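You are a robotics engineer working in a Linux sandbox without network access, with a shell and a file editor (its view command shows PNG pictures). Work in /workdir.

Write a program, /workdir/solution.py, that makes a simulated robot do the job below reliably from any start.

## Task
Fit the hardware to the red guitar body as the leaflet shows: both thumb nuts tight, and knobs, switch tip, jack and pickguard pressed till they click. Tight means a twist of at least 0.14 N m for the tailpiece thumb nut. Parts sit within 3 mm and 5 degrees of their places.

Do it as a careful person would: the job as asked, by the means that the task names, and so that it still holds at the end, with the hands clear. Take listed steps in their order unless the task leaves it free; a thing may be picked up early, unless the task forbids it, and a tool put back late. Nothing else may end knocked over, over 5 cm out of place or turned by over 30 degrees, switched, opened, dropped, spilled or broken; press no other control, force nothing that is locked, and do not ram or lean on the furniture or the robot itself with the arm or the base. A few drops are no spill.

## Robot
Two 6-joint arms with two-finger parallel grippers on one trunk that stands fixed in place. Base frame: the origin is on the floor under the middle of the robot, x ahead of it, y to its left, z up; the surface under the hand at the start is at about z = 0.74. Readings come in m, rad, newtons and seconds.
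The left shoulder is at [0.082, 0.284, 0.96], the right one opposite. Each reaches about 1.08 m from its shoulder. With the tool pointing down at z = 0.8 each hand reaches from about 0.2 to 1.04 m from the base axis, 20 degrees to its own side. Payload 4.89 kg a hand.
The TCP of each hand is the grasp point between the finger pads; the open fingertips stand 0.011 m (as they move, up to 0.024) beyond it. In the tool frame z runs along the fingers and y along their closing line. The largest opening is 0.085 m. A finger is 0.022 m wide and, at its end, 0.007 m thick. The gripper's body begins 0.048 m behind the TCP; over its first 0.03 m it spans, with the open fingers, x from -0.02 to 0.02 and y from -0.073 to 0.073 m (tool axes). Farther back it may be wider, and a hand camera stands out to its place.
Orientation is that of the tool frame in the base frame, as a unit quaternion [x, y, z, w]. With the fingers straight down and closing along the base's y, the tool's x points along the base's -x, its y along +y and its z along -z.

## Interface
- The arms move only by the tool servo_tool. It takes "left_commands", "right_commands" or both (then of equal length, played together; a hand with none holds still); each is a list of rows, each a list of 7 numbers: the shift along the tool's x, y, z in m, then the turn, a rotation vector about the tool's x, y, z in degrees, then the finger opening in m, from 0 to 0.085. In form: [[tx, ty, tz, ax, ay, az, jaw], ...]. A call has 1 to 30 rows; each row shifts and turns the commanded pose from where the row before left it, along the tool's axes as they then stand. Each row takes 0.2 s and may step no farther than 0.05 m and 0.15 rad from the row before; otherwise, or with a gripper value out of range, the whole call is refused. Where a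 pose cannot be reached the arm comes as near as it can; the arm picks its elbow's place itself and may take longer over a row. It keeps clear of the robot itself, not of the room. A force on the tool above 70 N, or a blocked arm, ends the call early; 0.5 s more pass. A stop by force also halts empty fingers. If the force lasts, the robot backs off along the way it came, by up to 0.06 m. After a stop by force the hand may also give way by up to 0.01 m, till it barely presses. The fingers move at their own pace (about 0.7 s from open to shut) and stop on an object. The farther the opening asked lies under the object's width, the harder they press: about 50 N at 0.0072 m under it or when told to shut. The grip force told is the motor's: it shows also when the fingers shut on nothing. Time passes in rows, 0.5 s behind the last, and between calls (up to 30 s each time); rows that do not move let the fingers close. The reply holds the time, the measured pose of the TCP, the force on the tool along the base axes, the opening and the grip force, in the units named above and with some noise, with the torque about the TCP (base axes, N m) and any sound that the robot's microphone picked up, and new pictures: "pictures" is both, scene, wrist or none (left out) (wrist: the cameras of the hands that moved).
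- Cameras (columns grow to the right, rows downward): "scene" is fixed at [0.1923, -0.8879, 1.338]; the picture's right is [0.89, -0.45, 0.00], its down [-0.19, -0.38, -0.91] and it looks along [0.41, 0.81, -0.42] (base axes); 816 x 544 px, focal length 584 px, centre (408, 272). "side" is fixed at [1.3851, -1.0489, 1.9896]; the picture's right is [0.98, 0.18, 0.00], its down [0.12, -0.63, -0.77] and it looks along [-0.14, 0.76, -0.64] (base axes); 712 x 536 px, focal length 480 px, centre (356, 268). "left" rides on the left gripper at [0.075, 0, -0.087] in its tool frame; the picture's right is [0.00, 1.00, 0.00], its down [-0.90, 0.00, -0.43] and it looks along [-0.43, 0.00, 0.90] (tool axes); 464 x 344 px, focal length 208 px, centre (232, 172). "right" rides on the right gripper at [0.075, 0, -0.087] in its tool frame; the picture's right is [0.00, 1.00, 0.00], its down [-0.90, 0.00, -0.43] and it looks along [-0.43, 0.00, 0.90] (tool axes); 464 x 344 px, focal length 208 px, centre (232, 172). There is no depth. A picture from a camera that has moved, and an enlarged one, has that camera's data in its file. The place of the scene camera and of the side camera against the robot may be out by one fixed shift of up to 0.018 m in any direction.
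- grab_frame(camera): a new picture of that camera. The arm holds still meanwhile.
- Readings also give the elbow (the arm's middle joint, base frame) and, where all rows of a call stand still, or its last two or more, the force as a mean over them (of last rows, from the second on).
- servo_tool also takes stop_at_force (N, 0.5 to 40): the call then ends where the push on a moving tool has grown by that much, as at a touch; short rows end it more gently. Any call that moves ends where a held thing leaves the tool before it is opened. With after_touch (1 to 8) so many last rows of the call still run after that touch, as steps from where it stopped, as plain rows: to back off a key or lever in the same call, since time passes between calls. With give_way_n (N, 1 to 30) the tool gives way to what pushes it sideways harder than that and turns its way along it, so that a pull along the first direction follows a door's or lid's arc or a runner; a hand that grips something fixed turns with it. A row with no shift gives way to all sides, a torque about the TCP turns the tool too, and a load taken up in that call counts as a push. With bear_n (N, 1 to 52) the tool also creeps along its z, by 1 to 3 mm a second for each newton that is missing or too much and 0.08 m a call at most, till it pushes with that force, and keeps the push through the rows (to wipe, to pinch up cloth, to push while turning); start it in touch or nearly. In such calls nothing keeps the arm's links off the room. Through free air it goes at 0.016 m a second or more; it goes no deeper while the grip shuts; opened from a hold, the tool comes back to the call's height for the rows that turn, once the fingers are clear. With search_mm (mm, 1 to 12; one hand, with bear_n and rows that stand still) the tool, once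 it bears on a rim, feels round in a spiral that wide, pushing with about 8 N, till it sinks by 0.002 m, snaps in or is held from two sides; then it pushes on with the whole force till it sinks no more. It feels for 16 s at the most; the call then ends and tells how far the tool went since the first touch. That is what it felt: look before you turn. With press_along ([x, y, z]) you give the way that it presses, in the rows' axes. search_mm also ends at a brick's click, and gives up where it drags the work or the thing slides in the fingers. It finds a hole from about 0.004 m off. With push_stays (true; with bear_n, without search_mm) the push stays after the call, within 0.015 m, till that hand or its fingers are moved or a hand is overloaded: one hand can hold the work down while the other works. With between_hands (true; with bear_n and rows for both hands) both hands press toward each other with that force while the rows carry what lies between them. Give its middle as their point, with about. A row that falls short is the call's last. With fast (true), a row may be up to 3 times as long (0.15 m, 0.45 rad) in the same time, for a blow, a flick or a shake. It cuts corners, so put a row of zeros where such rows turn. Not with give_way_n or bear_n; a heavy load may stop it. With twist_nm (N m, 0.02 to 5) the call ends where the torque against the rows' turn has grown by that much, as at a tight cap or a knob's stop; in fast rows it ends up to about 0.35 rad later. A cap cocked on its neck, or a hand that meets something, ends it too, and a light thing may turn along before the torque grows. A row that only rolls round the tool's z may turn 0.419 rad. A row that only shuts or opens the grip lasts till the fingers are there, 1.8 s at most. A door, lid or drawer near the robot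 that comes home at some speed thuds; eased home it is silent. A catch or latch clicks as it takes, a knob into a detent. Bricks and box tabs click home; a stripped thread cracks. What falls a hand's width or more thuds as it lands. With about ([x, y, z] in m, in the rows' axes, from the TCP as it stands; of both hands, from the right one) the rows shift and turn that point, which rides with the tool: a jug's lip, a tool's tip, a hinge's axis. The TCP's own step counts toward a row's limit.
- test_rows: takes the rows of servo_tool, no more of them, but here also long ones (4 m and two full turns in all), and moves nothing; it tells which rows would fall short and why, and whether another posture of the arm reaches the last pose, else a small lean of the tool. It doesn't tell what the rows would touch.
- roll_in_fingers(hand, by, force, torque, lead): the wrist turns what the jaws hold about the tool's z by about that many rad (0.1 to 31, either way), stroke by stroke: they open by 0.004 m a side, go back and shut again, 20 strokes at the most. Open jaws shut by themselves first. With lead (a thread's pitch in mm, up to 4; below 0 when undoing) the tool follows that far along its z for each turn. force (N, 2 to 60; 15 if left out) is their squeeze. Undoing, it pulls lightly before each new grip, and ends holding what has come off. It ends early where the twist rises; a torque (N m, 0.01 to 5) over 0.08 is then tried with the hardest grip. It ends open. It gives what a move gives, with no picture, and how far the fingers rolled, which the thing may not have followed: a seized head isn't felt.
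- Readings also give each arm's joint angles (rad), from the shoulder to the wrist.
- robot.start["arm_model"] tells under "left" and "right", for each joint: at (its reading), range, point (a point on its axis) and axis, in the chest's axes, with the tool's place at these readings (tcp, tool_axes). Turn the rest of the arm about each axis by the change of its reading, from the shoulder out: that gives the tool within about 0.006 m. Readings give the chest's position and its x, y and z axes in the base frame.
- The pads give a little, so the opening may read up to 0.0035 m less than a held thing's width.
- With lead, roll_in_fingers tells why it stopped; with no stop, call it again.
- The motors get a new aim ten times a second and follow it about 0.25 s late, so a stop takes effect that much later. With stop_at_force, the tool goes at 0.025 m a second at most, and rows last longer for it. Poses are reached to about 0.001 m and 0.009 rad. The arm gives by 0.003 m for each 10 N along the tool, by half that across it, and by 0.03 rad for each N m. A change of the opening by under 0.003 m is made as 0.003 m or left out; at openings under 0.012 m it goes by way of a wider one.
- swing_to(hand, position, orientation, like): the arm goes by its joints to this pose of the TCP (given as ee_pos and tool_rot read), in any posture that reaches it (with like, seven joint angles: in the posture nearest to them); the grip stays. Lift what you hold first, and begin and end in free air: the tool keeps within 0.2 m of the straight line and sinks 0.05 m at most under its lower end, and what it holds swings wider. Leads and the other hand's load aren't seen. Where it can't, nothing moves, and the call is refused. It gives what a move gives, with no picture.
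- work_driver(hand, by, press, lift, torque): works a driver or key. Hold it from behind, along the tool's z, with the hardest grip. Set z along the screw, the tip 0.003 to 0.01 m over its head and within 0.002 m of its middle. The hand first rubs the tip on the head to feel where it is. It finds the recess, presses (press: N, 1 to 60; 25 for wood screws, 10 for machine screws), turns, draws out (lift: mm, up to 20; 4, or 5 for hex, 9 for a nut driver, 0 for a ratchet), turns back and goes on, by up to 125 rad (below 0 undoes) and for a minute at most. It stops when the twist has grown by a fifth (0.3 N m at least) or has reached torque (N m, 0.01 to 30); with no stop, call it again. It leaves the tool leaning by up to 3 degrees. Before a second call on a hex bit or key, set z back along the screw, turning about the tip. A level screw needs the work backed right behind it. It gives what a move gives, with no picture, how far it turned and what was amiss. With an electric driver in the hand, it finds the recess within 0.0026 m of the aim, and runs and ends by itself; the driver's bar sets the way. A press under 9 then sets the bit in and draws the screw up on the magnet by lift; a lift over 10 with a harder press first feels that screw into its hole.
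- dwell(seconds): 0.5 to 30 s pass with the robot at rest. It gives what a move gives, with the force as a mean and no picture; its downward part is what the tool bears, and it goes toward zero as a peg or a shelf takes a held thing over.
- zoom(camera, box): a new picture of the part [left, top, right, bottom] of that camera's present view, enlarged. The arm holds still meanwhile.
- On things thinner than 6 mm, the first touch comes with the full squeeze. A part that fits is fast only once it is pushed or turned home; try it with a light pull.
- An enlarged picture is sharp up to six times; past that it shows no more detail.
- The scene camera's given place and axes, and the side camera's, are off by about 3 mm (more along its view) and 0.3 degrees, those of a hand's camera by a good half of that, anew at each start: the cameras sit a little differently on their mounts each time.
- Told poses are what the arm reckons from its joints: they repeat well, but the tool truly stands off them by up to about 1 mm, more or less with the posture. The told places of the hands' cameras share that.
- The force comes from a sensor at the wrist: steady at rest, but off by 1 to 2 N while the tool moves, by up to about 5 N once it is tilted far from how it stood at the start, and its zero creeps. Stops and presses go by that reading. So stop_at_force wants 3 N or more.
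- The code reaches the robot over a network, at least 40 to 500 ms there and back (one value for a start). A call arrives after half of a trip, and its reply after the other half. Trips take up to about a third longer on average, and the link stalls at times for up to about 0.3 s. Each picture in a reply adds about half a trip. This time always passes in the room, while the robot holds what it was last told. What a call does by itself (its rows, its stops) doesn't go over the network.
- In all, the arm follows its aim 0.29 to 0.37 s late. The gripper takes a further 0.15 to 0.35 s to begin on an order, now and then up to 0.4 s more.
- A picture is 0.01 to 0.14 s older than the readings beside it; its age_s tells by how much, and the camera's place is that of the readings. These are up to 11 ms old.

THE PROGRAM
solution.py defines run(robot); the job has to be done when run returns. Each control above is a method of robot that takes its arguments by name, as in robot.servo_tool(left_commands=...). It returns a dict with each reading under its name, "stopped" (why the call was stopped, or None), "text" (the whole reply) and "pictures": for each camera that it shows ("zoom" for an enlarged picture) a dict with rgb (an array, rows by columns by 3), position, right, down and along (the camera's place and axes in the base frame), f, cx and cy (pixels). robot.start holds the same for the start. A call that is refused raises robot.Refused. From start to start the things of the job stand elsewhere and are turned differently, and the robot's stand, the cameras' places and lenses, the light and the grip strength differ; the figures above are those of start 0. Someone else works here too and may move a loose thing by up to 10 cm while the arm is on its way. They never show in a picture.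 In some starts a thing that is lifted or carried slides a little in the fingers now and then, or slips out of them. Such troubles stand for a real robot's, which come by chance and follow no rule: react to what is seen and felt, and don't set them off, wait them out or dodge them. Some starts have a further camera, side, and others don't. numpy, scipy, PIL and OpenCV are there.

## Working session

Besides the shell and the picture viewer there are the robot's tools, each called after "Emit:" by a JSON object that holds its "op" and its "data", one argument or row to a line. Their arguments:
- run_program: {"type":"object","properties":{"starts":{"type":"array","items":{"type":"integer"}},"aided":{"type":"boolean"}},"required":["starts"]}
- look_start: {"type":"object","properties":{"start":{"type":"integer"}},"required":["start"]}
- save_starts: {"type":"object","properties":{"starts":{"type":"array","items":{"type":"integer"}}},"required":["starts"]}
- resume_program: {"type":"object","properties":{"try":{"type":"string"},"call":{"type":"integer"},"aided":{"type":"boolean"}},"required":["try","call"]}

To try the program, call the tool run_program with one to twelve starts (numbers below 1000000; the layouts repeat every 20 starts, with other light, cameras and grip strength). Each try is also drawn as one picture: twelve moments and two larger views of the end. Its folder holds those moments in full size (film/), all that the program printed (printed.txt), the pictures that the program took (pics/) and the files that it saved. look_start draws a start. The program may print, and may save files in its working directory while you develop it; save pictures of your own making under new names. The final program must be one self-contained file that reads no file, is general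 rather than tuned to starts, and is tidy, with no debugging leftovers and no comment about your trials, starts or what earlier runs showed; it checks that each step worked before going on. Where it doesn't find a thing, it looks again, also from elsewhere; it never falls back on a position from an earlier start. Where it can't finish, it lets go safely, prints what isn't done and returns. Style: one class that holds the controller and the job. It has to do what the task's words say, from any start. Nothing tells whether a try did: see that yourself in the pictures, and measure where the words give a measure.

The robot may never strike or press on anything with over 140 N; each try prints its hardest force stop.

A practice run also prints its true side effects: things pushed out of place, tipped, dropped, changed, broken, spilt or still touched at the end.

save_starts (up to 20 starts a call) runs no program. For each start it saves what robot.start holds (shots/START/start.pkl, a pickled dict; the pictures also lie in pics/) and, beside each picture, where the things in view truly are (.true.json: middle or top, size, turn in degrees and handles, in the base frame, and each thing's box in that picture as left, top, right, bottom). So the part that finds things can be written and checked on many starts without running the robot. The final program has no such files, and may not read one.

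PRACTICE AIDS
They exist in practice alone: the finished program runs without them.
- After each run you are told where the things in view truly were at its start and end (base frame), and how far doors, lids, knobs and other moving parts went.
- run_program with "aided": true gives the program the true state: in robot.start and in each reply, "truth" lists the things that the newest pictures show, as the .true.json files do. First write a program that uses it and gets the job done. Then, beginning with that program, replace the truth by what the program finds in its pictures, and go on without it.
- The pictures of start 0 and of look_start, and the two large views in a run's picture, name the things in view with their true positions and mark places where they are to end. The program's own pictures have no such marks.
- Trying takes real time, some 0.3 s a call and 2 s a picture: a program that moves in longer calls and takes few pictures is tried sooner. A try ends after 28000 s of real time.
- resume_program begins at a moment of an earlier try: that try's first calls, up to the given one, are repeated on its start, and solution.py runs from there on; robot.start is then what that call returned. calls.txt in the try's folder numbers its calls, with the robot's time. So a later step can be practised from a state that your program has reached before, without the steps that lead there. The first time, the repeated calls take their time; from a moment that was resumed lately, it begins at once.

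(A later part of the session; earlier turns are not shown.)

```bash
cd /workdir && cat src/f_find.py
```

```text
    # ------------------------------------------------------------ searching pictures

    def edge_pixels(self, view):
        """The picture's edges: their pixels, their directions and how clear they are."""
        image = self.smoothed(view, 1).astype(np.float32)
        dx, dy = (cv2.Sobel(image, cv2.CV_32F, *order) / 4 for order in ((1, 0), (0, 1)))
        xx, xy, yy = (dx * dx).sum(axis=2), (dx * dy).sum(axis=2), (dy * dy).sum(axis=2)
        slope = np.sqrt((xx + yy) / (0.25 + np.linalg.norm(image, axis=2) / 300))
        heading = np.arctan2(2 * xy, xx - yy) / 2
        across = np.dstack([np.cos(heading), np.sin(heading)])
        pixels = np.indices(slope.shape)[::-1].transpose(1, 2, 0) + 0.5
        ridge = (slope > 8) & (slope >= sample(slope, pixels + across)) & (slope > sample(slope, pixels - across))
        return pixels[ridge], across[ridge][:, ::-1] * [1, -1], slope[ridge] ** 2 / (slope[ridge] ** 2 + 14 ** 2)

    def chart(self, views, middle, half, grain):
        """Lays the edges of pictures taken from one place out on the level square round middle.

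        The chart has a layer of edge evidence for each of eight directions.
        """
        size, corner = int(2 * half / grain), middle[:2] - half
        layers, seen = np.zeros((8, size, size), np.uint8), np.zeros((size, size), np.uint8)
        for view in views:
            border = np.array([(0, 0), (1, 0), (1, 1), (0, 1)]) * view.rgb.shape[1::-1]
            outline = ((on_level(view, border, middle[2])[:, :2] - corner) / grain).clip(-9999, 9999)
            cv2.fillPoly(seen, [outline[:, ::-1].astype(np.int32)], 1)
            pixels, along, clear = view.edges = view.edges or self.edge_pixels(view)
            points = on_level(view, pixels, middle[2])[:, :2]
            cells = np.floor((points - corner) / grain).astype(int)
            layer = direction_layer(on_level(view, pixels + along, middle[2])[:, :2] - points)
            inside = ((cells >= 0) & (cells < size)).all(axis=1)
            np.maximum.at(layers, (layer[inside], *cells[inside].T), (255 * clear[inside]).astype(np.uint8))
        for layer in layers:
            layer[:] = np.max([share * cv2.dilate(layer, np.ones((width, width), np.uint8))
                               for share, width in ((1, 1), (0.85, 3), (0.45, 5))], axis=0)
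        layers = np.maximum(layers, ndimage.maximum_filter1d(layers, 3, axis=0, mode="wrap") // 4 * 3)
        busy = 0.4 * layers.mean(axis=0)
        for layer in layers:
            layer[:] = np.rint(LEVELS * np.where(seen, (layer - busy) / 222, 0.2).clip(0, 1))
        return SimpleNamespace(eye=views[0].pose[:3, 3], level=middle[2], corner=corner, grain=grain, layers=layers)

    def colours(self, view, points):
        """The colours that a picture shows at a grid of points, balanced so that the board is a middle grey."""
        return sample(self.smoothed(view, 1), project(view, points)) * self.balance[view.hand]

    def colour_map(self, views, ground):
        """The colours that pictures show at a grid of points, and which of the points they show."""
        rgb, seen = np.zeros(ground.shape, np.float32), np.zeros(ground.shape[:2], bool)
        for view in views:
            pixels = project(view, ground)
            inside = ((pixels > 0) & (pixels < view.rgb.shape[1::-1])).all(axis=2)
            rgb[inside] = self.colours(view, ground)[inside]
            seen |= inside
        return rgb, seen

    def erase_known(self, view):
        """Drops the picture's edges that belong to things already found, so that they mislead no more."""
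        known = np.zeros(view.rgb.shape[:2], np.uint8)

        def outline(points):
            return project(view, points).clip(-9999, 9999).astype(np.int32)

        for points in [self.clutter["stand"][::7]] + [place(part.pose, part.kind.corners) for part in self.loose]:
            cv2.fillConvexPoly(known, cv2.convexHull(outline(points)), 1)
        cv2.polylines(known, [outline(place(self.bench, at_height(BOARD_OUTLINE, BOARD_LEVEL / MM) * MM))], True, 1)
        known = cv2.dilate(known | cord_coloured(view.rgb * self.balance[view.hand]), np.ones((5, 5), np.uint8))
        edges = view.edges or self.edge_pixels(view)
        view.edges = tuple(column[known[tuple(edges[0].astype(int).T[::-1])] == 0] for column in edges)

    @staticmethod
    def outlines(kind, sights):
        """For each direction of sight, in the part's axes, evenly spread points of the edges that show."""
        nearest = (sights @ SIGHTS.T).argmax(axis=1)
        for k in set(nearest) - set(kind.outlines):
            index = visible_edges(kind.model, (0.25 + 3 * kind.radius) * SIGHTS[k])
            run = np.cumsum(kind.model.length[index])
            kind.outlines[k] = index[np.searchsorted(run, (np.arange(PROBES) + 0.5) / PROBES * run[-1])]
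        return np.array([kind.outlines[k] for k in nearest])

    def match_outlines(self, kind, chart, rotations, centres):
        """Edge evidence for the part in each attitude, at each shift within a window round its centre."""
        index = self.outlines(kind, np.einsum("nij,ni->nj", rotations, unit(chart.eye - centres)))
        rays = kind.model.points[index] @ rotations.transpose(0, 2, 1) + (centres - chart.eye)[:, None]
        tangents = kind.model.tangents[index] @ rotations.transpose(0, 2, 1)
        layer = direction_layer(tangents[..., :2] - rays[..., :2] * tangents[..., 2:] / rays[..., 2:])
        points = chart.eye[:2] + rays[..., :2] * (chart.level - chart.eye[2]) / rays[..., 2:]
        cells = np.floor((points - chart.corner) / chart.grain).astype(int) - WINDOW // 2
        windows = np.lib.stride_tricks.sliding_window_view(chart.layers, (WINDOW, WINDOW), axis=(1, 2))
        cells = cells.clip(0, windows.shape[1] - 1)
        total = np.zeros((len(rotations), WINDOW, WINDOW), np.uint8)
        for k in range(PROBES):
            total += windows[layer[:, k], cells[:, k, 0], cells[:, k, 1]]
        return total

    def best_matches(self, kind, charts, spot, rotations, count=1):
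        """The best few (evidence, pose) of a part that rests on the spot's level, in the window round it."""
        centres = spot - (rotations[:, 2] @ kind.corners.T).min(axis=1)[:, None] * UP
        evidence = np.zeros((len(rotations), WINDOW, WINDOW), np.uint16)
        for chart in charts:
            evidence += self.match_outlines(kind, chart, rotations, centres)
            peaks = evidence.reshape(len(rotations), -1).max(axis=1)
            keep = np.argsort(-peaks)[:max(len(peaks) // 4, 12 * count)]
            evidence, rotations, centres = evidence[keep], rotations[keep], centres[keep]
        matches = []
        for grid, rotation, centre in zip(evidence, rotations, centres):
            if len(matches) < count and all(unlike(kind, rotation, pose[:3, :3]) for _, pose in matches):
                shift = (np.array(np.unravel_index(grid.argmax(), grid.shape)) - WINDOW // 2) * charts[0].grain
                matches.append((grid.max() / (LEVELS * PROBES * len(charts)),
                                frame(centre + np.r_[shift, 0], rotation)))
        return matches

    def floors(self, point, radius):
        """The levels on which a part at this place may rest."""
        heights = self.terrain.ground[self.cells(point + radius * SIGHTS[::5])]
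        levels, counts = np.unique(heights.round(3), return_counts=True)
        return levels[counts > 2]

    @staticmethod
    def shows(view, point):
        pixel = project(view, point)
        return bool(((pixel > 0) & (pixel < view.rgb.shape[1::-1])).all())

    def has_colour(self, kind, pose, views):
        """Whether the part's main body shows in its kind's colour, the more leniently the longer it is sought."""
        shape = kind.model.solids[0]
        corners = shape.corners[np.linspace(0, len(shape.corners) - 1, 24).astype(int)]
        points = place(pose, shape.centre + 0.65 * (corners - shape.centre))
        colours = [self.colours(view, point[None, None]) for view in views for point in points
                   if self.shows(view, point)]
        slack = self.vain_searches * np.array([[-1], [1]]) * (20, 0.06, 0.05)
        return bool(colours) and bool(coloured(np.median(colours, axis=0), *(kind.colour + slack))[0, 0])

    def footing(self, kind, pose):
        """How far the part floats over the ground, and how far its middle overhangs the points it rests on."""
        points = place(pose, kind.skin)
        least, most = (points[:, 2] - ground[self.cells(points)] for ground in self.terrain.ground_limits[::-1])
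        gap = np.clip(0, np.partition(least, 3)[3], np.partition(most, 3)[3])
        contacts = cv2.convexHull((points[least < gap + 1.5 * MM, :2] / MM).astype(np.float32))
        return gap, max(-cv2.pointPolygonTest(contacts, tuple(pose[:2, 3] / MM), True), 0) * MM

    def rate(self, kind, pose, views):
        """A sighting: a pose weighed by the edges that it explains and by how likely a part is to lie so."""
        share, length = self.agreement(kind.model, pose, views)
        length *= len(views) / len({view.pose[:3, 3].round(2).tobytes() for view in views})
        gap, overhang = self.footing(kind, pose)
        doubt = min(max(abs(gap) - 2.5 * MM, 0) / 0.03, 0.15) + min(overhang / 0.04, 0.1)
        doubt += kind.upright_bias * min(1 - pose[2, 2], 1.5)
        return SimpleNamespace(kind=kind, pose=pose, share=share, sure=False,
                               rating=(share - 0.3) * min(length / kind.edge_length, 1.25) ** 0.75 - doubt)

    def best_stations(self, stations, point):
        """The numbers of the nearest three places from which a picture shows the point."""
        showing = [k for k, views in enumerate(stations) if any(self.shows(view, point) for view in views)]
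        return sorted(showing, key=lambda k: np.linalg.norm(stations[k][0].pose[:3, 3] - point))[:3]

    @staticmethod
    def rocked(kind, pose):
        """The poses that a long part takes as either end is raised or lowered."""
        axis = unit(np.cross(UP, pose[:3, 0]))
        pivots = [frame(place(pose, (end * kind.radius, 0, 0))) for end in (0.8, -0.8)]
        return [pivot @ frame(rotation=spin(axis * np.radians(degrees))) @ inverse(pivot) @ pose
                for pivot in pivots for degrees in (4, -4, 8, -8)]

    def refine(self, kind, seeds, views, spreads=(6, 6, 2, 5, 5, 10)):
        """Fits each seed to the pictures and returns the best sighting."""
        poses = [self.fit(kind.model, seed, views, (2.5, 1.5, 0.9, 0.6), (seed, np.eye(3), spreads)) for seed in seeds]
        return max((self.rate(kind, pose, views) for pose in poses), key=lambda one: one.rating)

    def identify(self, kind, stations, point, spread=0.0):
        """The best sighting of a part of this kind near the point, or as much farther off as spread, or None."""
        stations = [[view for view in stations[k]
                     if any(self.shows(view, point + kind.radius * sight) for sight in SIGHTS[::10])]
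                    for k in self.best_stations(stations, point)]
        charts = [self.chart(views, point, kind.radius + spread + 0.03, 0.8 * MM) for views in stations]
        spots = [np.r_[spot, level] for spot in lattice(point[:2] - spread, point[:2] + spread, 0.025)
                 for level in self.floors(np.r_[spot, 0], kind.radius)]
        views, seeds = sum(stations, []), []
        for rotations, count in ((kind.upright, 1), (kind.likely, 2), (kind.possible, 4)):
            matches = [match for spot in spots for match in self.best_matches(kind, charts, spot, rotations, count)]
            seeds += [pose for _, pose in sorted(matches, key=lambda match: -match[0])[:count * (2 if spread else 1)]]
        best, flat = self.refine(kind, seeds, views), self.refine(kind, seeds[:1], views, (6, 6, 1, 0.2, 0.2, 10))
        if not kind.round and 0.36 < best.share < GOOD_FIT:
            best = self.refine(kind, [best.pose, *self.rocked(kind, best.pose)], views)
        flat.rating += 0.04
        best = max(best, flat, key=lambda one: one.rating)
        return best if best.share > 0.42 and best.rating > 0.04 and self.has_colour(kind, best.pose, views) else None

    def candidates(self, kind, stations, matches, tried):
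        """Yields the vacant places not tried yet that look like this kind of part, the likeliest first."""
        mistaken = [point for other, point in self.mistaken if other is kind]
        for evidence, pose in sorted(matches, key=lambda match: -match[0]):
            point = pose[:3, 3]
            views = sum((stations[k] for k in self.best_stations(stations, point)), [])
            if (evidence > 0.33 and all(np.linalg.norm(point - other) > 0.016 for other in tried + mistaken)
                    and self.is_vacant(kind, pose, 10 * MM) and self.has_colour(kind, pose, views)):
                tried.append(point)
                yield point

    def is_vacant(self, kind, pose, tolerance):
        """Whether a part could lie so without cutting deeply into anything on the map."""
        points = place(pose, kind.skin)
        cells = self.cells(points)
        depth = np.maximum(self.terrain.things[cells] - 2 * MM, self.terrain.ground[cells] - tolerance) - points[:, 2]
        return (depth > 0).mean() < 0.2 + 0.06 * self.vain_searches

    def on_body(self, point):
        return self.terrain.ground[self.cells(point)] > self.bench[2, 3] - 0.01

    def may_lie(self, kind, point):
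        """A part is looked for on the body only if one of its kind was lost there."""
        near = kind is self.lost.kind and np.linalg.norm((point - self.lost.point)[:2]) < 0.12
        return near or not self.on_body(point)

    def rough_matches(self, kind, spots):
        """Yields the best match at each spot for each level on which the part may rest there."""
        for spot, charts in spots:
            levels = self.floors(spot, max(kind.radius, 0.02))
            for level in levels[levels < self.bench[2, 3] - 0.01 * (1 if kind is not self.lost.kind else -1)]:
                rotations = kind.propped if level < levels[-1] else kind.likely
                for evidence, pose in self.best_matches(kind, charts, np.r_[spot[:2], level], rotations):
                    if self.may_lie(kind, pose[:3, 3]):
                        yield evidence, pose

    def busy_spots(self, stations, spots):
        """Pairs each of the spots at which edges show with the charts that show it best."""
        charts = [self.chart(views, np.r_[views[0].pose[:2, 3] + (0.15, 0), spots[0, 2]], 0.42, 1.3 * MM)
                  for views in stations]
        paired = [(spot, [charts[k] for k in self.best_stations(stations, spot)]) for spot in spots
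                  if self.terrain.near[self.cells(spot)] < self.bench[2, 3] + 0.03]
        return [(spot, chosen) for spot, chosen in paired if any(self.has_edges(chart, spot) for chart in chosen)]

    def find_parts(self, stations, spots):
        """Looks round the spots for all things that are not accounted for, the plain cases first."""
        tried = {name: [] for name in self.kinds}
        for extra in (1, 3, 8):
            self.assign(CLEAR)
            kinds = [kind for kind in self.kinds.values() if self.missing(kind) and (kind.grips or extra < 8)]
            if extra > 1:
                for view in sum(stations, []):
                    self.erase_known(view)
            busy = self.busy_spots(stations, spots) if kinds else []
            for kind in kinds:
                points = self.candidates(kind, stations, list(self.rough_matches(kind, busy)), tried[kind.name])
                found = [self.identify(kind, stations, point)
                         for point in itertools.islice(points, self.missing(kind) + extra)]
                self.sightings += [one for one in found if one and self.may_lie(kind, one.pose[:3, 3])]
        self.assign()

    @staticmethod
    def weight(sighting):
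        return sighting.sure + sighting.share + sighting.rating + 0.3 * sighting.kind.edge_length

    def assign(self, least=0.0):
        """Picks the best sightings that go together as the loose things on the table."""
        self.loose = []
        self.map_terrain()
        for one in sorted(self.sightings, key=self.weight, reverse=True):
            wanted = self.wanted(one.kind) > sum(part.kind is one.kind for part in self.loose)
            if one.sure or (wanted and one.rating > least and self.is_vacant(one.kind, one.pose, 6 * MM)):
                self.loose.append(one)
                self.map_terrain()

    @staticmethod
    def has_edges(chart, spot):
        row, column = ((spot[:2] - chart.corner) / chart.grain).astype(int)
        return (chart.layers[:, max(row - 28, 0):row + 28, max(column - 28, 0):column + 28] >= LEVELS - 1).sum() > 20

    def wanted(self, kind):
        """How many of this kind may still lie about."""
        count = sum(step.kind is kind and step.fitted is None for step in self.steps) if kind.grips else 8
        return count - sum(held.kind is kind for held in self.held.values() if held)

    def missing(self, kind):
        """How many of this kind have not been seen clearly."""
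        clear = sum(part.kind is kind and part.rating > CLEAR for part in self.loose)
        return max(self.wanted(kind) - clear, 0)

    def find_cords(self, stations, spots):
        """Points on the patch cords: the strong colours that all stations show on the bare table."""
        ground = level_grid(spots.min(axis=0) - 0.1, spots.max(axis=0) + 0.1, 2 * MM,
                            self.bench[2, 3] + TABLE_LEVEL + 5 * MM)
        colours, seen = zip(*[self.colour_map(views, ground) for views in stations])
        votes = sum(ndimage.binary_dilation(cord_coloured(rgb)) for rgb in colours)
        points = ground[votes >= np.maximum(np.sum(seen, axis=0), 2)]
        return points[self.terrain.far[self.cells(points)] < points[:, 2] + 0.003]

    def find_large(self, kind, views, spots, rotations):
        """The best (share, pose) for a large thing that stands at one of the spots."""
        middle = (spots.min(axis=0) + spots.max(axis=0)) / 2
        charts = [self.chart([view], middle, np.abs(spots - middle).max() + 0.3, 2.2 * MM) for view in views]
        matches = [match for spot in spots for match in self.best_matches(kind, charts, spot, rotations)]
        seeds = [pose for _, pose in sorted(matches, key=lambda match: -match[0])[:4]]
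        return self.best_fit(kind.model, seeds, views, (8, 5, 3, 2, 1.2), (20, 20, 8, 0.2, 0.2, 5))

    def find_body(self, views):
        """Finds the body at the largest red patch of the pictures; tells whether it is there."""
        ground = level_grid((0.3, -0.5), (1.25, 0.5), 4 * MM, TABLE_HEIGHT - TABLE_LEVEL)
        rgb = self.colour_map(views, ground)[0]
        redness = rgb[..., 0] / (rgb[..., 1:].max(axis=2) + 20)
        labels, count = ndimage.label(ndimage.binary_opening(redness > np.quantile(redness, 0.9), iterations=3))
        if not count:
            return False
        centre = ground[labels == 1 + np.bincount(labels[labels > 0] - 1).argmax()].mean(axis=0)
        spots = centre + lattice((-0.06, -0.06, 0), (0.06, 0.06, 0), 0.06)
        body = shape_of("body", body_drawing(), 2.0, corners=np.zeros((1, 3)))
        share, pose = self.find_large(body, views, spots, bar_attitudes((0,), (0,), 1.5, 360))
        if share > 0.4:
            self.body = pose
        return share > 0.4

    def find_stand(self, views):
        """Finds the leaflet's stand behind the board and returns points all over it, or None."""
        spots = place(self.bench, at_height(lattice((-0.13, 0.2), (0.13, 0.32), 0.065), TABLE_LEVEL + 3 * MM))
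        rotations = np.array([self.bench[:3, :3] @ turn("z", yaw) for yaw in range(-35, 36)])
        share, pose = self.find_large(shape_of("stand", stand_drawing(110), 4.0), views, spots, rotations)
        if share < 0.35:
            return None
        ground = lattice((-0.213, -0.003), (0.213, 0.195), 2.5 * MM)
        return place(pose, np.c_[ground, np.minimum(0.012 + ground[:, 1] * np.tan(np.radians(63)), 0.27)])

    def balance_colours(self, views):
        """Takes each camera's colour cast and brightness from the bare board."""
        spots = self.board_spots()
        bare = spots[self.terrain.ground_limits[1][self.cells(spots)] < spots[:, 2] + 1 * MM]
        for view in views:
            rgb, seen = self.colour_map([view], bare[None])
            self.balance[view.hand] *= GREY / np.median(rgb[seen], axis=0)

    def find_bench(self, views):
        """Finds the board under the body and the stand behind it; tells whether they are there."""
        prior = (levelled(self.body), np.eye(3), (20, 20, 0.1, 0.01, 0.01, 5))
        board = edge_model(board_drawing(), 4.0)
        self.bench = levelled(self.fit(board, prior[0], views, (16, 10, 6, 3, 2, 1.2), prior))
        self.map_ground()
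        self.balance_colours(views)
        stand = self.find_stand(views)
        if stand is not None:
            self.clutter["stand"] = stand
            self.map_terrain()
        return stand is not None
```

```bash
cd /workdir && cat src/g_plan.py
```

```text
    # ------------------------------------------------------------ the room on the table

    @staticmethod
    def cells(points):
        """The terrain map's rows and columns, one a millimetre, under these points."""
        index = np.rint((np.asarray(points)[..., :2] - MAP_CORNER) / MM).astype(int).clip(0, MAP_SIZE - 1)
        return index[..., 0], index[..., 1]

    def board_spots(self):
        return place(self.bench, at_height(lattice((-370, -165), (390, 125), 15), BOARD_LEVEL / MM) * MM)

    def map_ground(self):
        """Maps the heights of table, board and body, also with their edges drawn in and pushed out a little."""
        level = self.bench[2, 3]
        ground = np.full(MAP_SIZE, level + TABLE_LEVEL, np.float32)
        slabs = [(self.bench, BOARD_OUTLINE, BOARD_LEVEL)]
        slabs += [(self.bench, outline, BOARD_LEVEL + height * MM) for outline, height in FIXTURES]
        for pose, outline, top in slabs + [(self.body, BODY_OUTLINE, 0.0)]:
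            rows, columns = self.cells(place(pose, at_height(outline, 0) * MM))
            cv2.fillPoly(ground, [np.c_[columns, rows].astype(np.int32)], float(level + top))
        limits = [grow(ground, np.ones((5, 5), np.uint8)) for grow in (cv2.erode, cv2.dilate)]
        self.terrain = SimpleNamespace(ground=ground, ground_limits=limits)

    def map_terrain(self, without=None):
        """Maps the height of all that is known on the table, but for one part."""
        fittings = self.body_on_map()
        clouds = [*self.clutter.values(), place(fittings, self.body_skin)]
        clouds += [place(part.pose, part.kind.skin) for part in self.loose if part is not without]
        clouds += [place(fittings @ step.fitted, step.kind.skin) for step in self.steps if step.fitted is not None]
        points, terrain = np.vstack(clouds), self.terrain
        things = np.zeros(MAP_SIZE, np.float32)
        np.maximum.at(things, self.cells(points), points[:, 2].astype(np.float32))
        heights = np.maximum(things, terrain.ground)
        terrain.things, terrain.near, terrain.wide, terrain.far = (
            cv2.dilate(layer, np.ones((size, size), np.uint8))
            for layer, size in ((things, 3), (heights, 3), (heights, 7), (heights, 19)))

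    def body_on_map(self):
        return shifted(self.body, (self.bench[2, 3] - self.body[2, 3]) * UP)

    def height_over(self, heights, poses, points):
        """For each pose, how far the lowest of the points placed by it lies above a map."""
        lows = []
        for first in range(0, len(poses), 500):
            some = poses[first:first + 500]
            world = points @ some[:, :3, :3].transpose(0, 2, 1) + some[:, None, :3, 3]
            lows.append((world[..., 2] - heights[self.cells(world)]).min(axis=1))
        return np.concatenate(lows)

    def room(self, tools, opening, wide=False):
        """The clearance under the hand at each tool pose."""
        fingers, rest = hand_points(opening)
        return np.minimum(self.height_over(self.terrain.wide if wide else self.terrain.near, tools, fingers),
                          self.height_over(self.terrain.far, tools, rest) - 3 * MM)

    def room_on_way(self, hand, tools):
        """The clearance of the hand and its load in passing, with an allowance for parts not seen yet."""
        held = self.held[hand]
        points = np.vstack(hand_points(held.width if held else max(self.jaw[hand], self.opening(hand))))
        if held:
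            points = np.vstack([points, place(held.pose, held.kind.skin[::4])])
        return self.height_over(np.maximum(self.terrain.far, self.bench[2, 3] - 0.01), tools, points)

    def way_is_free(self, tool, opening, direction):
        tools = np.array([shifted(tool, direction * far) for far in (0.005, 0.012, 0.022, 0.04)])
        return self.room(tools, opening).min() > 0

    def can_reach(self, hand, *tools):
        for tool in tools:
            key = (hand, *np.rint(tool[:3, 3] / 0.008), *np.rint(tool[:3, ::2].ravel() / 0.06))
            if key not in self.reachable:
                self.reachable[key] = self.solve(hand, tool) is not None
            if not self.reachable[key]:
                return False
        return True

    def can_take(self, hand, tool, spread):
        """Whether the hand can come up to this grip along its fingers, and lift from there."""
        back = -tool[:3, 2]
        return (self.can_reach(hand, tool, shifted(tool, 0.04 * back), shifted(tool, 0.05 * UP))
                and self.way_is_free(tool, spread, back))

    # ------------------------------------------------------------ choosing grips

    @staticmethod
    def lean_cost(tools):
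        lean = np.degrees(np.arccos(np.clip(-tools[..., 2, 2], -1, 1)))
        return np.where(lean < 62, lean / 25 + (lean / 45) ** 4, np.inf)

    def yaw_cost(self, hand, tools):
        """Favours the camera on the robot's side of the hand."""
        outward = unit((tools[..., :3, 3] - self.shoulder(hand))[..., :2])
        return 0.4 * (1 + (tools[..., :2, 0] * outward).sum(axis=-1))

    def pick_options(self, part):
        """The grips for which there is room round the part: their indices, tool poses, openings and costs."""
        grips = part.kind.grips
        gap = self.height_over(self.terrain.ground, part.pose[None], part.kind.skin)[0]
        tools = shifted(part.pose, -gap * UP if abs(gap) < 3 * MM else 0) @ grips.approach
        costs = grips.cost + self.lean_cost(tools)
        spreads = np.zeros(len(costs))
        sizes = np.c_[grips.width, grips.span].round(3)
        for width, span in np.unique(sizes, axis=0):
            index = np.flatnonzero((sizes == (width, span)).all(axis=1) & np.isfinite(costs))
            if len(index):
                pads = np.vstack([lattice(*box, 1.0) for box in hand_boxes(width)[:4]])
                index = index[self.height_over(self.terrain.ground, tools[index], pads) > 0.4 * MM]
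            for extra, wide, cost in ((14, True, 0), (8, True, 0.7), (8, False, 2), (4, False, 4)):
                if len(index):
                    free = self.room(tools[index], span + extra * MM, wide) > 0.4 * MM
                    spreads[index[free]] = span + extra * MM
                    costs[index[free]] += cost
                    index = index[~free]
        for tool in self.tried_grips:
            alike = (np.einsum("nij,ij->n", tools[:, :3, :3], tool[:3, :3]) > 2.9)
            costs[alike & (np.linalg.norm(tools[:, :3, 3] - tool[:3, 3], axis=1) < 0.012)] += 3
        index = np.flatnonzero(spreads)
        return index, tools[index], spreads[index], costs[index]

    def seat_of(self, step):
        """Where the step's part belongs, in the body's axes; knobs and tip go by the plate as it was fitted."""
        plate = next(other for other in self.steps if other.kind.name == "control plate")
        if step.kind.name in ("knob", "switch tip") and plate.fitted is not None:
            return plate.fitted @ inverse(plate.seat) @ step.seat
        return step.seat

    def seating(self, hand, step, grip, width):
        """The best way round to seat a part held by this grip: (cost, turn, way left at release), or None."""
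        kind = step.kind
        spins = [turn("z", around) for around in range(0, 360, 15)] if kind.round else [np.eye(3)]
        turns = np.array([frame(rotation=one @ other) for one in spins for other in kind.turns])
        tools = self.body_on_map() @ self.seat_of(step) @ turns @ grip
        costs = kind.cocks * self.lean_cost(tools) + self.yaw_cost(hand, tools)
        if kind.screws:
            centred = np.linalg.norm(inverse(grip)[:2, 3]) < 1.5 * MM
            costs[(tools[:, 2, 2] > -np.cos(np.radians(4))) | (not centred)] = np.inf
        index = np.flatnonzero(np.isfinite(costs))
        if not len(index):
            return None
        short = np.maximum(0.5 * MM - self.room(tools[index], width + 6 * MM), 0)
        cramped = self.room(tools[index], width + 6 * MM, True) + short < 0
        costs = costs[index] + short / (2 * MM) + 2 * cramped
        for k in np.argsort(costs):
            tool = tools[index[k]]
            if short[k] < 0.35 * kind.entry * MM and self.can_reach(hand, tool, shifted(tool, 0.04 * UP)):
                return SimpleNamespace(cost=costs[k], turn=turns[index[k]], short=short[k])
        return None

    def attitudes(self, kind, grips, widths, lying):
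        """For each grip the best way to set the part down: its pose over a floor at z = 0, and the cost.

        The part ends upright or, if lying is set, on its side. It may be let go
        leaning a little, or just above the floor, where the fingers need the room.
        """
        ups = [UP, -UP][:1 + (kind.name == "thumb nut")]
        if lying:
            sides = unit(np.cross(grips[:, :3, 1], UP)) if kind.round else np.array([0.0, 1, 0])
            ups = [sides, -sides]
        corners = np.vstack([lattice(*box, 1.0) for box in hand_boxes(np.median(widths) + 4 * MM)])
        corners[32:] += 0.006 * np.sign(corners[32:]) * [1, 1, 0]
        best = np.full(len(grips), np.inf), np.tile(np.eye(4), (len(grips), 1, 1))
        for up, lean in itertools.product(ups, range(0, kind.steady + 1, 10)):
            up = np.broadcast_to(up, (len(grips), 3))
            toward = unit(-grips[:, :3, 2] + up * (up * grips[:, :3, 2]).sum(axis=1, keepdims=True) + 1e-6)
            z = unit(up * np.cos(np.radians(lean)) + toward * np.sin(np.radians(lean)))
            x = unit(np.cross(grips[:, :3, 1], z))
            poses = np.tile(np.eye(4), (len(grips), 1, 1))
            poses[:, :3, :3] = np.stack([x, np.cross(z, x), z], axis=1)
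            poses[:, 2, 3] = -(z @ kind.corners.T).min(axis=1)
            tools = poses @ grips
            drop = np.maximum(0.8 * MM - (tools[:, 2, :3] @ corners.T).min(axis=1) - tools[:, 2, 3], 0)
            poses[:, 2, 3] += drop
            costs = self.lean_cost(tools) + 2 * lean / kind.steady + np.where(drop < 0.012, drop / (1.2 * MM), np.inf)
            better = (costs < best[0]) & (np.abs(grips[:, 2, 1]) < 0.5)
            best[0][better], best[1][better] = costs[better], poses[better]
        return best

    def as_it_lies(self, kind, pose):
        """The attitude of a part in this pose, over a floor at z = 0."""
        rotation = self.bench[:3, :3].T @ pose[:3, :3]
        return frame(-(kind.corners @ rotation[2]).min() * UP, rotation)

    def landing_spots(self, hand, point, step):
        """Free places on the board, best first, from which a hand can take the part on to its seat."""
        spots = self.board_spots()
        even = np.abs(self.terrain.near - spots[0, 2]) < 1 * MM
        space = cv2.distanceTransform(even.astype(np.uint8), cv2.DIST_L2, 5)[self.cells(spots)] * MM
        within = {one: np.linalg.norm((np.vstack([spots, (self.body @ step.seat)[:3, 3]]) - self.shoulder(one))[:, :2],
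                                      axis=1) < UPRIGHT_REACH for one in HANDS}
        onward = np.any([within[one][:-1] & within[one][-1] for one in HANDS], axis=0)
        costs = np.linalg.norm(spots - point, axis=1) + 12 * np.maximum(0.05 - space, 0)
        costs += 2.0 * ~onward + 1.0 * ~within[hand][:-1]
        chosen = []
        for k in np.argsort(costs):
            if space[k] > 0.022 and all(np.linalg.norm(spots[k] - other) > 0.04 for other in chosen):
                chosen.append(spots[k])
        return chosen[:6]

    def landing(self, hand, kind, spots, attitude, grip, width, drop=1.5 * MM):
        """The part's pose for letting it go at the first spot that suits, its top toward the robot, or None."""
        skin = kind.skin[::3]
        for spot in spots:
            poses = np.array([frame(spot, self.bench[:3, :3] @ turn("z", around)) @ attitude
                              for around in range(0, 360, 15)])
            rise = np.maximum(-self.height_over(self.terrain.near, poses, skin),
                              0.5 * MM - self.room(poses @ grip, width + 6 * MM, True)).clip(0)
            under = self.terrain.ground[self.cells(skin @ poses[:, :3, :3].transpose(0, 2, 1) + spot)]
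            free = (rise < drop) & (under.min(axis=1) > spot[2] - 1 * MM)
            poses[:, 2, 3] += rise
            tools = poses @ grip
            for k in np.argsort(self.yaw_cost(hand, tools) + rise / (2 * MM) + 1.5 * poses[:, 0, 2]):
                if free[k] and self.can_take(hand, tools[k], width + 6 * MM):
                    return poses[k]
        return None

    @staticmethod
    def hands_clash(giver, width, taker, spread, margin=3 * MM):
        """Whether the hands would touch as one comes up to the part and the other draws back from it."""
        boxes, points = hand_boxes(width + 8 * MM), np.vstack(hand_points(spread))
        between = inverse(giver) @ taker
        poses = [between @ frame(shift) for shift in [(0, 0, 0), (0, 0, -0.02), *TAKER_LOOKS]]
        poses += [shifted(between, (0, 0, back)) for back in (0.02, 0.05)]
        return any(in_boxes(place(pose, points), boxes, margin).any() for pose in poses)

    def meeting(self, giver, kind, spots, grips, widths):
        """The part's pose, low over a free spot, in which both hands reach their grips from their own sides."""
        up = -unit(grips[0][:3, 2] + grips[1][:3, 2])
        left = unit(grips[1][:3, 2] - grips[0][:3, 2]) * SIDE[giver]
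        for spot, yaw, tilt in itertools.product(spots, (0, 25, -25), (0, 15, -15)):
            pose = frame(spot, turn("z", yaw) @ turn("y", tilt) @ np.array([np.cross(left, up), left, up]))
            rooms = [self.room((pose @ grip)[None], width + 0.025, True)[0] for grip, width in zip(grips, widths)]
            pose[2, 3] += 0.018 - min(*rooms, self.height_over(self.terrain.far, pose[None], kind.skin[::4])[0])
            ways = [[pose @ grip @ frame((0, 0, -back)) for back in (0, 0.12)] for grip in grips]
            if (pose[2, 3] < spot[2] + 0.1 and self.can_reach(giver, *ways[0])
                    and self.can_reach(OTHER[giver], *ways[1])):
                return pose
        return None

    def passing(self, giver, step, grip, width, spots):
        """The other hand's best grip for taking the held part over in the air and seating it, or None."""
        kind, taker = step.kind, OTHER[giver]
        grips = kind.grips
        apart = np.degrees(np.arccos(np.clip(grips.pose[:, :3, 2] @ grip[:3, 2], -1, 1)))
        costs = grips.cost + self.lean_cost(grips.pose) + np.maximum(apart - 90, 0) / 20
        costs[(apart < 60) | (apart > 135) | (grips.width < THIN)] = np.inf
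        best = None
        for k in np.argsort(costs)[:1500]:
            if not np.isfinite(costs[k]) or (best and costs[k] >= best.cost):
                break
            spread = grips.width[k] + 14 * MM
            key = (kind.name, taker, k)
            if key not in self.seatings:
                self.seatings[key] = self.seating(taker, step, grips.pose[k], grips.width[k])
            seating = self.seatings[key]
            if seating is None or self.hands_clash(grip, width, grips.pose[k], spread):
                continue
            cost = costs[k] + seating.cost - self.lean_cost(grips.pose[k])
            if best is None or cost < best.cost:
                pose = self.meeting(giver, kind, spots, (grip, grips.pose[k]), (width, grips.width[k]))
                if pose is not None:
                    best = SimpleNamespace(cost=cost, aim="seat", pose=pose, grip=grips.pose[k],
                                           approach=grips.pose[k], width=grips.width[k], spread=spread)
        return best

    def plan(self, part, step, favoured):
        """Chooses hand and grip: straight to the seat if that goes well, else to the board or to the other hand.

        A part that isn't the step's is only set aside. Returns None if the part can't be taken where it lies.
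        """
        self.map_terrain(without=part)
        kind, self.seatings = part.kind, {}
        index, tools, spreads, costs = self.pick_options(part)
        grips, widths = kind.grips.pose[index], kind.grips.width[index]
        if not len(index):
            return None
        leans = np.min([self.lean_cost(frame(rotation=one) @ grips) for one in kind.turns], axis=0)
        onward, attitudes, detour = {"seat": kind.cocks * leans}, {}, DETOUR + 2 * self.detours
        aims = [] if kind.name == "pickguard" else ["upright"]
        if kind.round and not kind.screws and part.pose[2, 2] < -0.5:
            aims.append("lying")
        for aim in aims:
            cost, attitudes[aim] = self.attitudes(kind, grips, widths, aim == "lying")
            onward[aim] = cost + detour + 2 * DETOUR * (aim == "lying")
        if not kind.round:
            onward["pass"] = np.full(len(grips), detour + 2.0)
        onward["aside"] = np.full(len(grips), detour + 4.0 * DETOUR)
        attitudes["aside"] = [self.as_it_lies(kind, part.pose)] * len(grips)
        best = SimpleNamespace(cost=np.inf)
        for aim, hand in itertools.product(onward if kind is step.kind else ["aside"], HANDS):
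            distance = np.linalg.norm(tools[:, :3, 3] - self.shoulder(hand), axis=1)
            bounds = costs + onward[aim] + self.yaw_cost(hand, tools) + 3 * distance - 2 * (hand == favoured)
            spots, tried = None if aim == "seat" else self.landing_spots(hand, part.pose[:3, 3], step), 0
            for k in np.argsort(bounds)[:3000]:
                if bounds[k] >= best.cost or tried > (600 if aim == "seat" else 40):
                    break
                if not self.can_take(hand, tools[k], spreads[k]):
                    continue
                tried += 1
                if aim == "seat":
                    seating = self.seating(hand, step, grips[k], widths[k])
                    cost = bounds[k] - onward[aim][k] + seating.cost if seating else np.inf
                elif aim == "pass":
                    passing = self.passing(hand, step, grips[k], widths[k], spots)
                    cost = bounds[k] + passing.cost - 2 if passing else np.inf
                else:
                    pose = self.landing(hand, kind, spots, attitudes[aim][k], grips[k], widths[k])
                    cost = np.inf if pose is None else bounds[k]
                if cost < best.cost:
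                    best = SimpleNamespace(cost=cost, aim=aim, hand=hand, grip=grips[k], width=widths[k],
                                           approach=kind.grips.approach[index[k]], spread=spreads[k])
        return best if np.isfinite(best.cost) else None

    def taking_cost(self, kind, pose):
        """The cost of the best grip that either hand can get on a part that lies so."""
        _, tools, spreads, costs = self.pick_options(SimpleNamespace(kind=kind, pose=pose))
        return next((costs[k] for k in np.argsort(costs)[:300]
                     if any(self.can_take(hand, tools[k], spreads[k]) for hand in HANDS)), 30)

    def pushing(self, hand, part, shift):
        """The tool's pose, just behind the part, from which the shut fingers can push it by shift, or None."""
        middle, points = part.pose[:3, 3], place(part.pose, part.kind.skin[::2])
        heading = heading_of(middle - self.shoulder(hand))
        for tilt, yaw, roll in itertools.product((0, 15, 30, 45), (0, 30, -30, 60, -60), (0, 90, -90, 180)):
            axes = pointing_down(heading + yaw, tilt) @ turn("z", roll)
            tool = frame(middle - fingertip_reach(0) * axes[:, 2], axes)
            while in_boxes(place(inverse(tool), points), hand_boxes(0), 3 * MM).any():
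                tool = shifted(tool, -shift / 20)
            way = np.array([shifted(tool, share * shift) for share in np.linspace(0, 1, 9)])
            if self.room(way, 0).min() > 0.5 * MM and self.can_reach(hand, tool, way[-1], shifted(tool, 0.04 * UP)):
                return tool
        return None

    def plan_push(self, part):
        """The hand, its first pose and the shift of a push that leaves the part easier to take, or None."""
        self.map_terrain(without=part)
        points, options = place(part.pose, part.kind.skin), []
        for shift in (turn("z", around) @ (PUSH, 0, 0) for around in range(0, 360, 20)):
            way = points + np.linspace(0, 1, 9)[:, None, None] * shift
            caught = (way[..., 2] < self.terrain.near[self.cells(way)] - 2.5 * MM).sum(axis=1)
            offset = (part.pose[:3, 3] + shift - self.bench[:3, 3])[:2]
            if caught.max() <= caught[0] + 2 and (np.abs(offset) < (0.26, 0.5)).all():
                cost = self.taking_cost(part.kind, shifted(part.pose, shift))
                options.append((cost + 10 * np.linalg.norm(offset), shift))
        nearest = self.nearest_hand(part.pose[:3, 3])
        for _, shift in sorted(options, key=lambda option: option[0]):
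            for hand in (nearest, OTHER[nearest]):
                tool = self.pushing(hand, part, shift)
                if tool is not None:
                    return hand, tool, shift
        return None
```

```bash
cd /workdir && sed -n 1,270p src/h_steps.py
```

```text
    # ------------------------------------------------------------ looking about

    def station(self, hand, eye, axes):
        """The tool's pose that puts its camera at the eye."""
        return frame(eye - axes @ self.mount[hand][:3, 3], axes)

    def whole_picture(self, hand):
        return self.zoom(hand, np.r_[0, 0, self.camera(hand, np.eye(4)).size])

    def overview(self, hand, attempt):
        """Calibrates the hand's camera and takes a picture of the table from high up."""
        eye = np.array([0.56 + 0.03 * (attempt % 3), (0.17 + 0.03 * attempt) * SIDE[hand], TABLE_HEIGHT + 0.43])
        tool = self.station(hand, eye, pointing_down(-12 * SIDE[hand], 14))
        self.go(hand, self.line(self.tool(hand), tool, 0.04), rest=3)
        self.calibrated[hand] = self.calibrated[hand] or self.calibrate(hand)
        return self.whole_picture(hand)

    def take_bearings(self):
        """Finds the body, the board and the leaflet's stand; tells whether they are there."""
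        for attempt in range(6):
            with contextlib.suppress(*TROUBLES):
                views = [self.overview(hand, attempt) for hand in HANDS]
                if all(self.calibrated.values()) and self.find_body(views) and self.find_bench(views):
                    return True
        return False

    def side_of(self, point):
        return HANDS[int(point[1] < self.bench[1, 3])]

    def scan(self, hand):
        """Pictures of that hand's half of the table from four stations, a little different ones each time."""
        self.use(hand)
        self.jaw[hand] = OPEN
        shift = 0.03 * np.sin(np.array([2.4, -1.1]) * self.scans[hand])
        self.scans[hand] += 1
        width, height = self.camera(hand, np.eye(4)).size
        stations = []
        for out, ahead, tilt in ((0.19, -0.17, 0), (0.19, -0.07, 9), (0.33, -0.07, 9), (0.33, -0.17, 0)):
            eye = self.bench[:3, 3] + (ahead + shift[1], out * SIDE[hand] + shift[0], 0.32)
            self.travel(hand, self.station(hand, eye, pointing_down(0, tilt)), 0.03)
            stations.append([self.zoom(hand, np.array([u, v, u + 0.345, v + 0.345]) * [width, height, width, height])
                             for u, v in itertools.product((0, 0.3275, 0.655), (0, 0.26))])
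        return stations

    def survey(self):
        """Searches anew those halves of the table on which something may have changed."""
        stations = {hand: self.scan(hand) for hand in HANDS if hand in self.stale}
        self.clutter.pop("bumps", None)
        self.search(stations)
        self.stale.clear()

    def search(self, stations):
        spots = self.bench[:3, 3] + at_height(lattice((-0.26, -0.54), (0.3, 0.54), 0.04), BOARD_LEVEL + 0.008)
        halves = {hand: spots[(spots[:, 1] - self.bench[1, 3]) * SIDE[hand] > -0.03] for hand in stations}
        self.sightings = [one for one in self.sightings if self.side_of(one.pose[:3, 3]) not in stations
                          or (one.sure and self.on_body(one.pose[:3, 3]))]
        self.find_parts(sum(stations.values(), []), np.unique(np.vstack(list(halves.values())), axis=0))
        for hand in stations:
            self.clutter[hand] = self.find_cords(stations[hand], halves[hand])
        self.map_terrain()

    def viewpoints(self, hand, target, height, offsets):
        """Tool poses, all turned alike, that put the camera at these offsets (outward, sideways) over the target."""
        heading = heading_of(target - self.shoulder(hand))
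        for back, tilt, rise in ((0, 0, 0), (0.04, 10, 0), (0.08, 20, 0), (0, 0, 0.05), (0.12, 28, 0.02),
                                 (0.16, 34, 0.04), (0.16, 20, 0.1), (0.24, 35, 0.1)):
            eyes = [target + turn("z", heading) @ (out - back, side, height + rise) for out, side in offsets]
            tools = np.array([self.station(hand, eye, pointing_down(heading, tilt)) for eye in eyes])
            if self.room(tools, OPEN, True).min() > 0.02 and self.can_reach(hand, *tools):
                return tools
        raise RuntimeError(f"the {hand} hand has no view of that place")

    def look_round(self, hand, target, *radii):
        """Pictures of a place from three sides, enlarged to each radius."""
        self.use(hand)
        self.jaw[hand] = OPEN
        self.map_terrain()
        views = []
        for tool in self.viewpoints(hand, target, 0.18, ((0.0, 0.075), (-0.085, 0), (0.0, -0.075))):
            self.travel(hand, tool)
            views += [self.zoom_on(hand, target + radius * SIGHTS) for radius in radii]
        return views

    def nearest_hand(self, point):
        return min(HANDS, key=lambda hand: np.linalg.norm(point - self.shoulder(hand)))

    def note(self, kind, pose):
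        """Enters a part whose place is known."""
        self.sightings.append(SimpleNamespace(kind=kind, pose=pose, share=1.0, rating=1.0, sure=True))
        self.assign()

    def forget(self, part):
        """Drops a sighting, and those that lost to it at its place."""
        outline = cKDTree(place(part.pose, part.kind.skin)[:, :2])
        self.sightings = [one for one in self.sightings if one is not part and (
            any(one is other for other in self.loose) or outline.query(one.pose[:2, 3])[0] > 4 * MM)]
        self.assign()

    def lose(self, kind, point):
        """Notes that a part has gone from a place, so that the table round it is searched again."""
        self.lost = SimpleNamespace(kind=kind, point=point)
        self.stale |= {self.side_of(point + (0, aside, 0)) for aside in (-0.08, 0.08)}

    def recognise(self, part, views, spread):
        """The best credible sighting of a loose part in close views of its place, or None."""
        kind, point = part.kind, part.pose[:3, 3]
        seen = self.identify(kind, [[view] for view in views], point, spread)
        if seen and not (seen.rating > 0.12 - 0.04 * self.vain_searches and self.is_vacant(kind, seen.pose, 6 * MM)):
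            seen = None
        again = self.rate(kind, self.fit(kind.model, part.pose, views), views)
        needed = (seen.share if seen else 0.48) + (-0.03 if self.on_body(point) else 0.1)
        return again if part.rating > CLEAR and again.share > needed else seen

    def inspect(self, part):
        """Measures a loose part from close by and returns the hand that looked."""
        kind, point = part.kind, part.pose[:3, 3]
        hand, seen = self.nearest_hand(point), None
        for spread in (0, 0.024):
            views = self.look_round(hand, point, kind.radius + 0.008 + spread)
            self.map_terrain(without=part)
            seen = max(filter(None, (seen, self.recognise(part, views, spread))), default=None, key=self.weight)
            if seen.share > GOOD_FIT if seen else part.rating < CLEAR:
                break
        if seen is None:
            self.sightings = [one for one in self.sightings if one is not part]
            self.assign()
            if part.rating > CLEAR:
                self.lose(kind, point)
            else:
                self.mistaken.append((kind, point))
            raise RuntimeError(f"the {kind.name} is not where it was expected")
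        part.pose, part.rating, part.sure = self.fit(kind.model, seen.pose, views, (1, 0.6, 0.4)), 1.0, True
        return hand

    def choose_part(self, step):
        """A loose part for this step, the one that lies best; searches the table where that is called for."""
        if self.stale:
            self.survey()
        parts = [part for part in self.loose if part.kind is step.kind]
        if parts:
            return min(parts, key=self.awkwardness)
        self.vain_searches += 1
        self.stale = set(HANDS)
        if self.vain_searches % 2 == 0:
            self.mistaken.clear()
            step.placed, step.hand = self.seat_of(step), self.nearest_hand((self.body @ step.seat)[:3, 3])
        raise RuntimeError(f"no {step.kind.name} is in sight")

    def awkwardness(self, part):
        """Prefers the part that was seen clearly and stands upright, near the robot and clear of others."""
        point = part.pose[:3, 3]
        upright = max((part.pose[:3, :3] @ same)[2, 2] for same in part.kind.turns)
        gap = min((np.linalg.norm(other.pose[:3, 3] - point) - other.kind.radius
                   for other in self.loose if other is not part), default=1)
        return point[0] - upright + 10 * max(0.04 - gap, 0) + 0.3 * self.tries_at(part) - 5 * min(part.rating, CLEAR)

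    def tries_at(self, part):
        gaps = [np.linalg.norm(tool[:3, 3] - part.pose[:3, 3]) for tool in self.tried_grips]
        return sum(gap < part.kind.radius + 0.02 for gap in gaps)

    def assembly(self, without=None):
        """The edge model of the body with all that is fitted to it."""
        pieces = body_drawing()
        for step in self.steps:
            if step.fitted is not None and step is not without:
                pieces += [placed(piece, step.fitted[:3, :3], step.fitted[:3, 3] / MM) for piece in step.kind.drawing]
        return edge_model(pieces, 2.0)

    def refit_body(self, views, without=None):
        """Measures the body anew in these pictures."""
        model, seeds, spreads = self.assembly(without), [levelled(self.body)], (3, 3, 1, 0.04, 0.04, 1)
        views = self.covered(views, self.body, [self.slab])
        share, pose = self.best_fit(model, seeds, views, (3, 2, 1.2, 0.8, 0.5), spreads)
        if share < 0.75:
            seeds += [shifted(seeds[0], shift) for shift in lattice((-0.004, -0.004, 0), (0.004, 0.004, 0), 1.0)]
            share, pose = self.best_fit(model, seeds, views, (5, 3, 2, 1.2, 0.8, 0.5), spreads)
        self.body_doubted = share < 0.4
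        if self.body_doubted:
            raise RuntimeError("the body is not where it was expected")
        self.body = pose

    def locate_body(self, hand, near):
        """Measures the body round a place on it, from where the hand now holds a part."""
        held, views = self.held[hand], []
        for side in (-1, 1):
            middle = near + self.tool(hand)[:3, :3] @ (0.02, 0.045 * side, 0)
            views.append(self.zoom_on(hand, middle + lattice((-0.05, -0.05, 0), (0.05, 0.05, 0), 1.0)))
        self.refit_body(self.covered(views, self.tool(hand) @ held.pose, held.kind.model.solids.values()))

    def look_for_body(self, hand):
        """Finds the body again from above."""
        self.use(hand)
        views = []
        for tool in self.viewpoints(hand, self.body[:3, 3], 0.32, ((-0.1, 0.08), (-0.1, -0.08))):
            self.travel(hand, tool, 0.03)
            views.append(self.whole_picture(hand))
        if not self.find_body(views):
            raise RuntimeError("the body is not in sight")
        self.body_doubted = False
        self.map_ground()
        self.map_terrain()

    # ------------------------------------------------------------ taking and setting down

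    def pick(self, part, plan):
        """Grasps the part, after a last look from just behind the grip, and lifts it."""
        hand, kind = plan.hand, part.kind
        self.use(hand)
        self.map_terrain()
        self.jaw[hand] = min(plan.spread + 0.012, OPEN)
        goal = part.pose @ plan.approach
        self.tried_grips.append(goal)
        self.travel(hand, goal @ frame((0, 0, -0.04)), 6 * MM)
        self.servo(hand, [], rest=2)
        view = self.zoom_on(hand, place(part.pose, kind.corners), 10 * MM)
        sight = aligning(UP, unit(part.pose[:3, 3] - view.pose[:3, 3]))
        pose = self.fit(kind.model, part.pose, [view], prior=(part.pose, sight, (3, 3, 0.4, 1.5, 1.5, 4)))
        if self.agreement(kind.model, pose, [view])[0] < 0.36:
            raise RuntimeError(f"the {kind.name} is no longer where it was")
        part.pose = pose
        self.grasp(hand, kind, pose, plan)
        self.forget(part)
        if self.feel(hand, shifted(self.tool(hand), 0.035 * UP), 12, 5 * MM) and not self.is_empty(hand):
            self.servo(hand, self.line(self.tool(hand), pose @ plan.approach, 2 * MM), rest=1)
            self.let_go(hand)
            self.note(kind, pose)
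            raise RuntimeError(f"the {kind.name} is stuck")
        self.measure_held(hand)

    def grasp(self, hand, kind, pose, plan):
        """Brings the open fingers up to a part and shuts them on it."""
        goal = pose @ plan.approach
        self.jaw[hand] = plan.spread
        self.settle(hand, goal @ frame((0, 0, -0.022)))
        if not self.feel(hand, goal, 5, 1.5 * MM):
            self.settle(hand, goal)
        elif self.missed(hand, goal) < 3 * MM:
            self.servo(hand, [shifted(self.tool(hand), 0.6 * MM * UP)], rest=2)
        if self.missed(hand, goal) < 3.6 * MM:
            self.set_jaw(hand, 0.0)
        if self.jaw[hand] or not -4.5 * MM < self.opening(hand) - plan.width < 5 * MM:
            self.set_jaw(hand, plan.spread)
            self.withdraw(hand)
            raise RuntimeError(f"the fingers missed the {kind.name}")
        grip = inverse(plan.grip) @ plan.approach @ inverse(self.tool(hand)) @ pose
        grip[1, 3] = inverse(plan.grip)[1, 3]
        self.held[hand] = SimpleNamespace(kind=kind, pose=grip, width=plan.width, aim=plan.aim, share=0.0, tries=0,
                                          gone=False)

    def push(self, part):
        """Pushes a part a little way with the shut fingers; tells whether there was a way to."""
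        self.tried_grips.append(part.pose)
        plan = self.plan_push(part)
        if plan is None:
            return False
        hand, tool, shift = plan
        self.detours += 1
        self.use(hand)
        self.map_terrain()
        self.set_jaw(hand, 0.0)
        self.travel(hand, shifted(tool, 0.03 * UP), 6 * MM)
        if not self.feel(hand, tool, 5, 2 * MM):
            self.feel(hand, shifted(tool, shift), 8, 2 * MM)
            gone = (self.tool(hand) - tool)[:3, 3] @ unit(shift)
            part.pose = shifted(part.pose, max(gone - 4 * MM, 0) * unit(shift))
            self.glide(hand, shifted(self.tool(hand), -3 * MM * unit(shift)))
        self.glide(hand, shifted(self.tool(hand), 0.04 * UP), 0.01)
        return True
```

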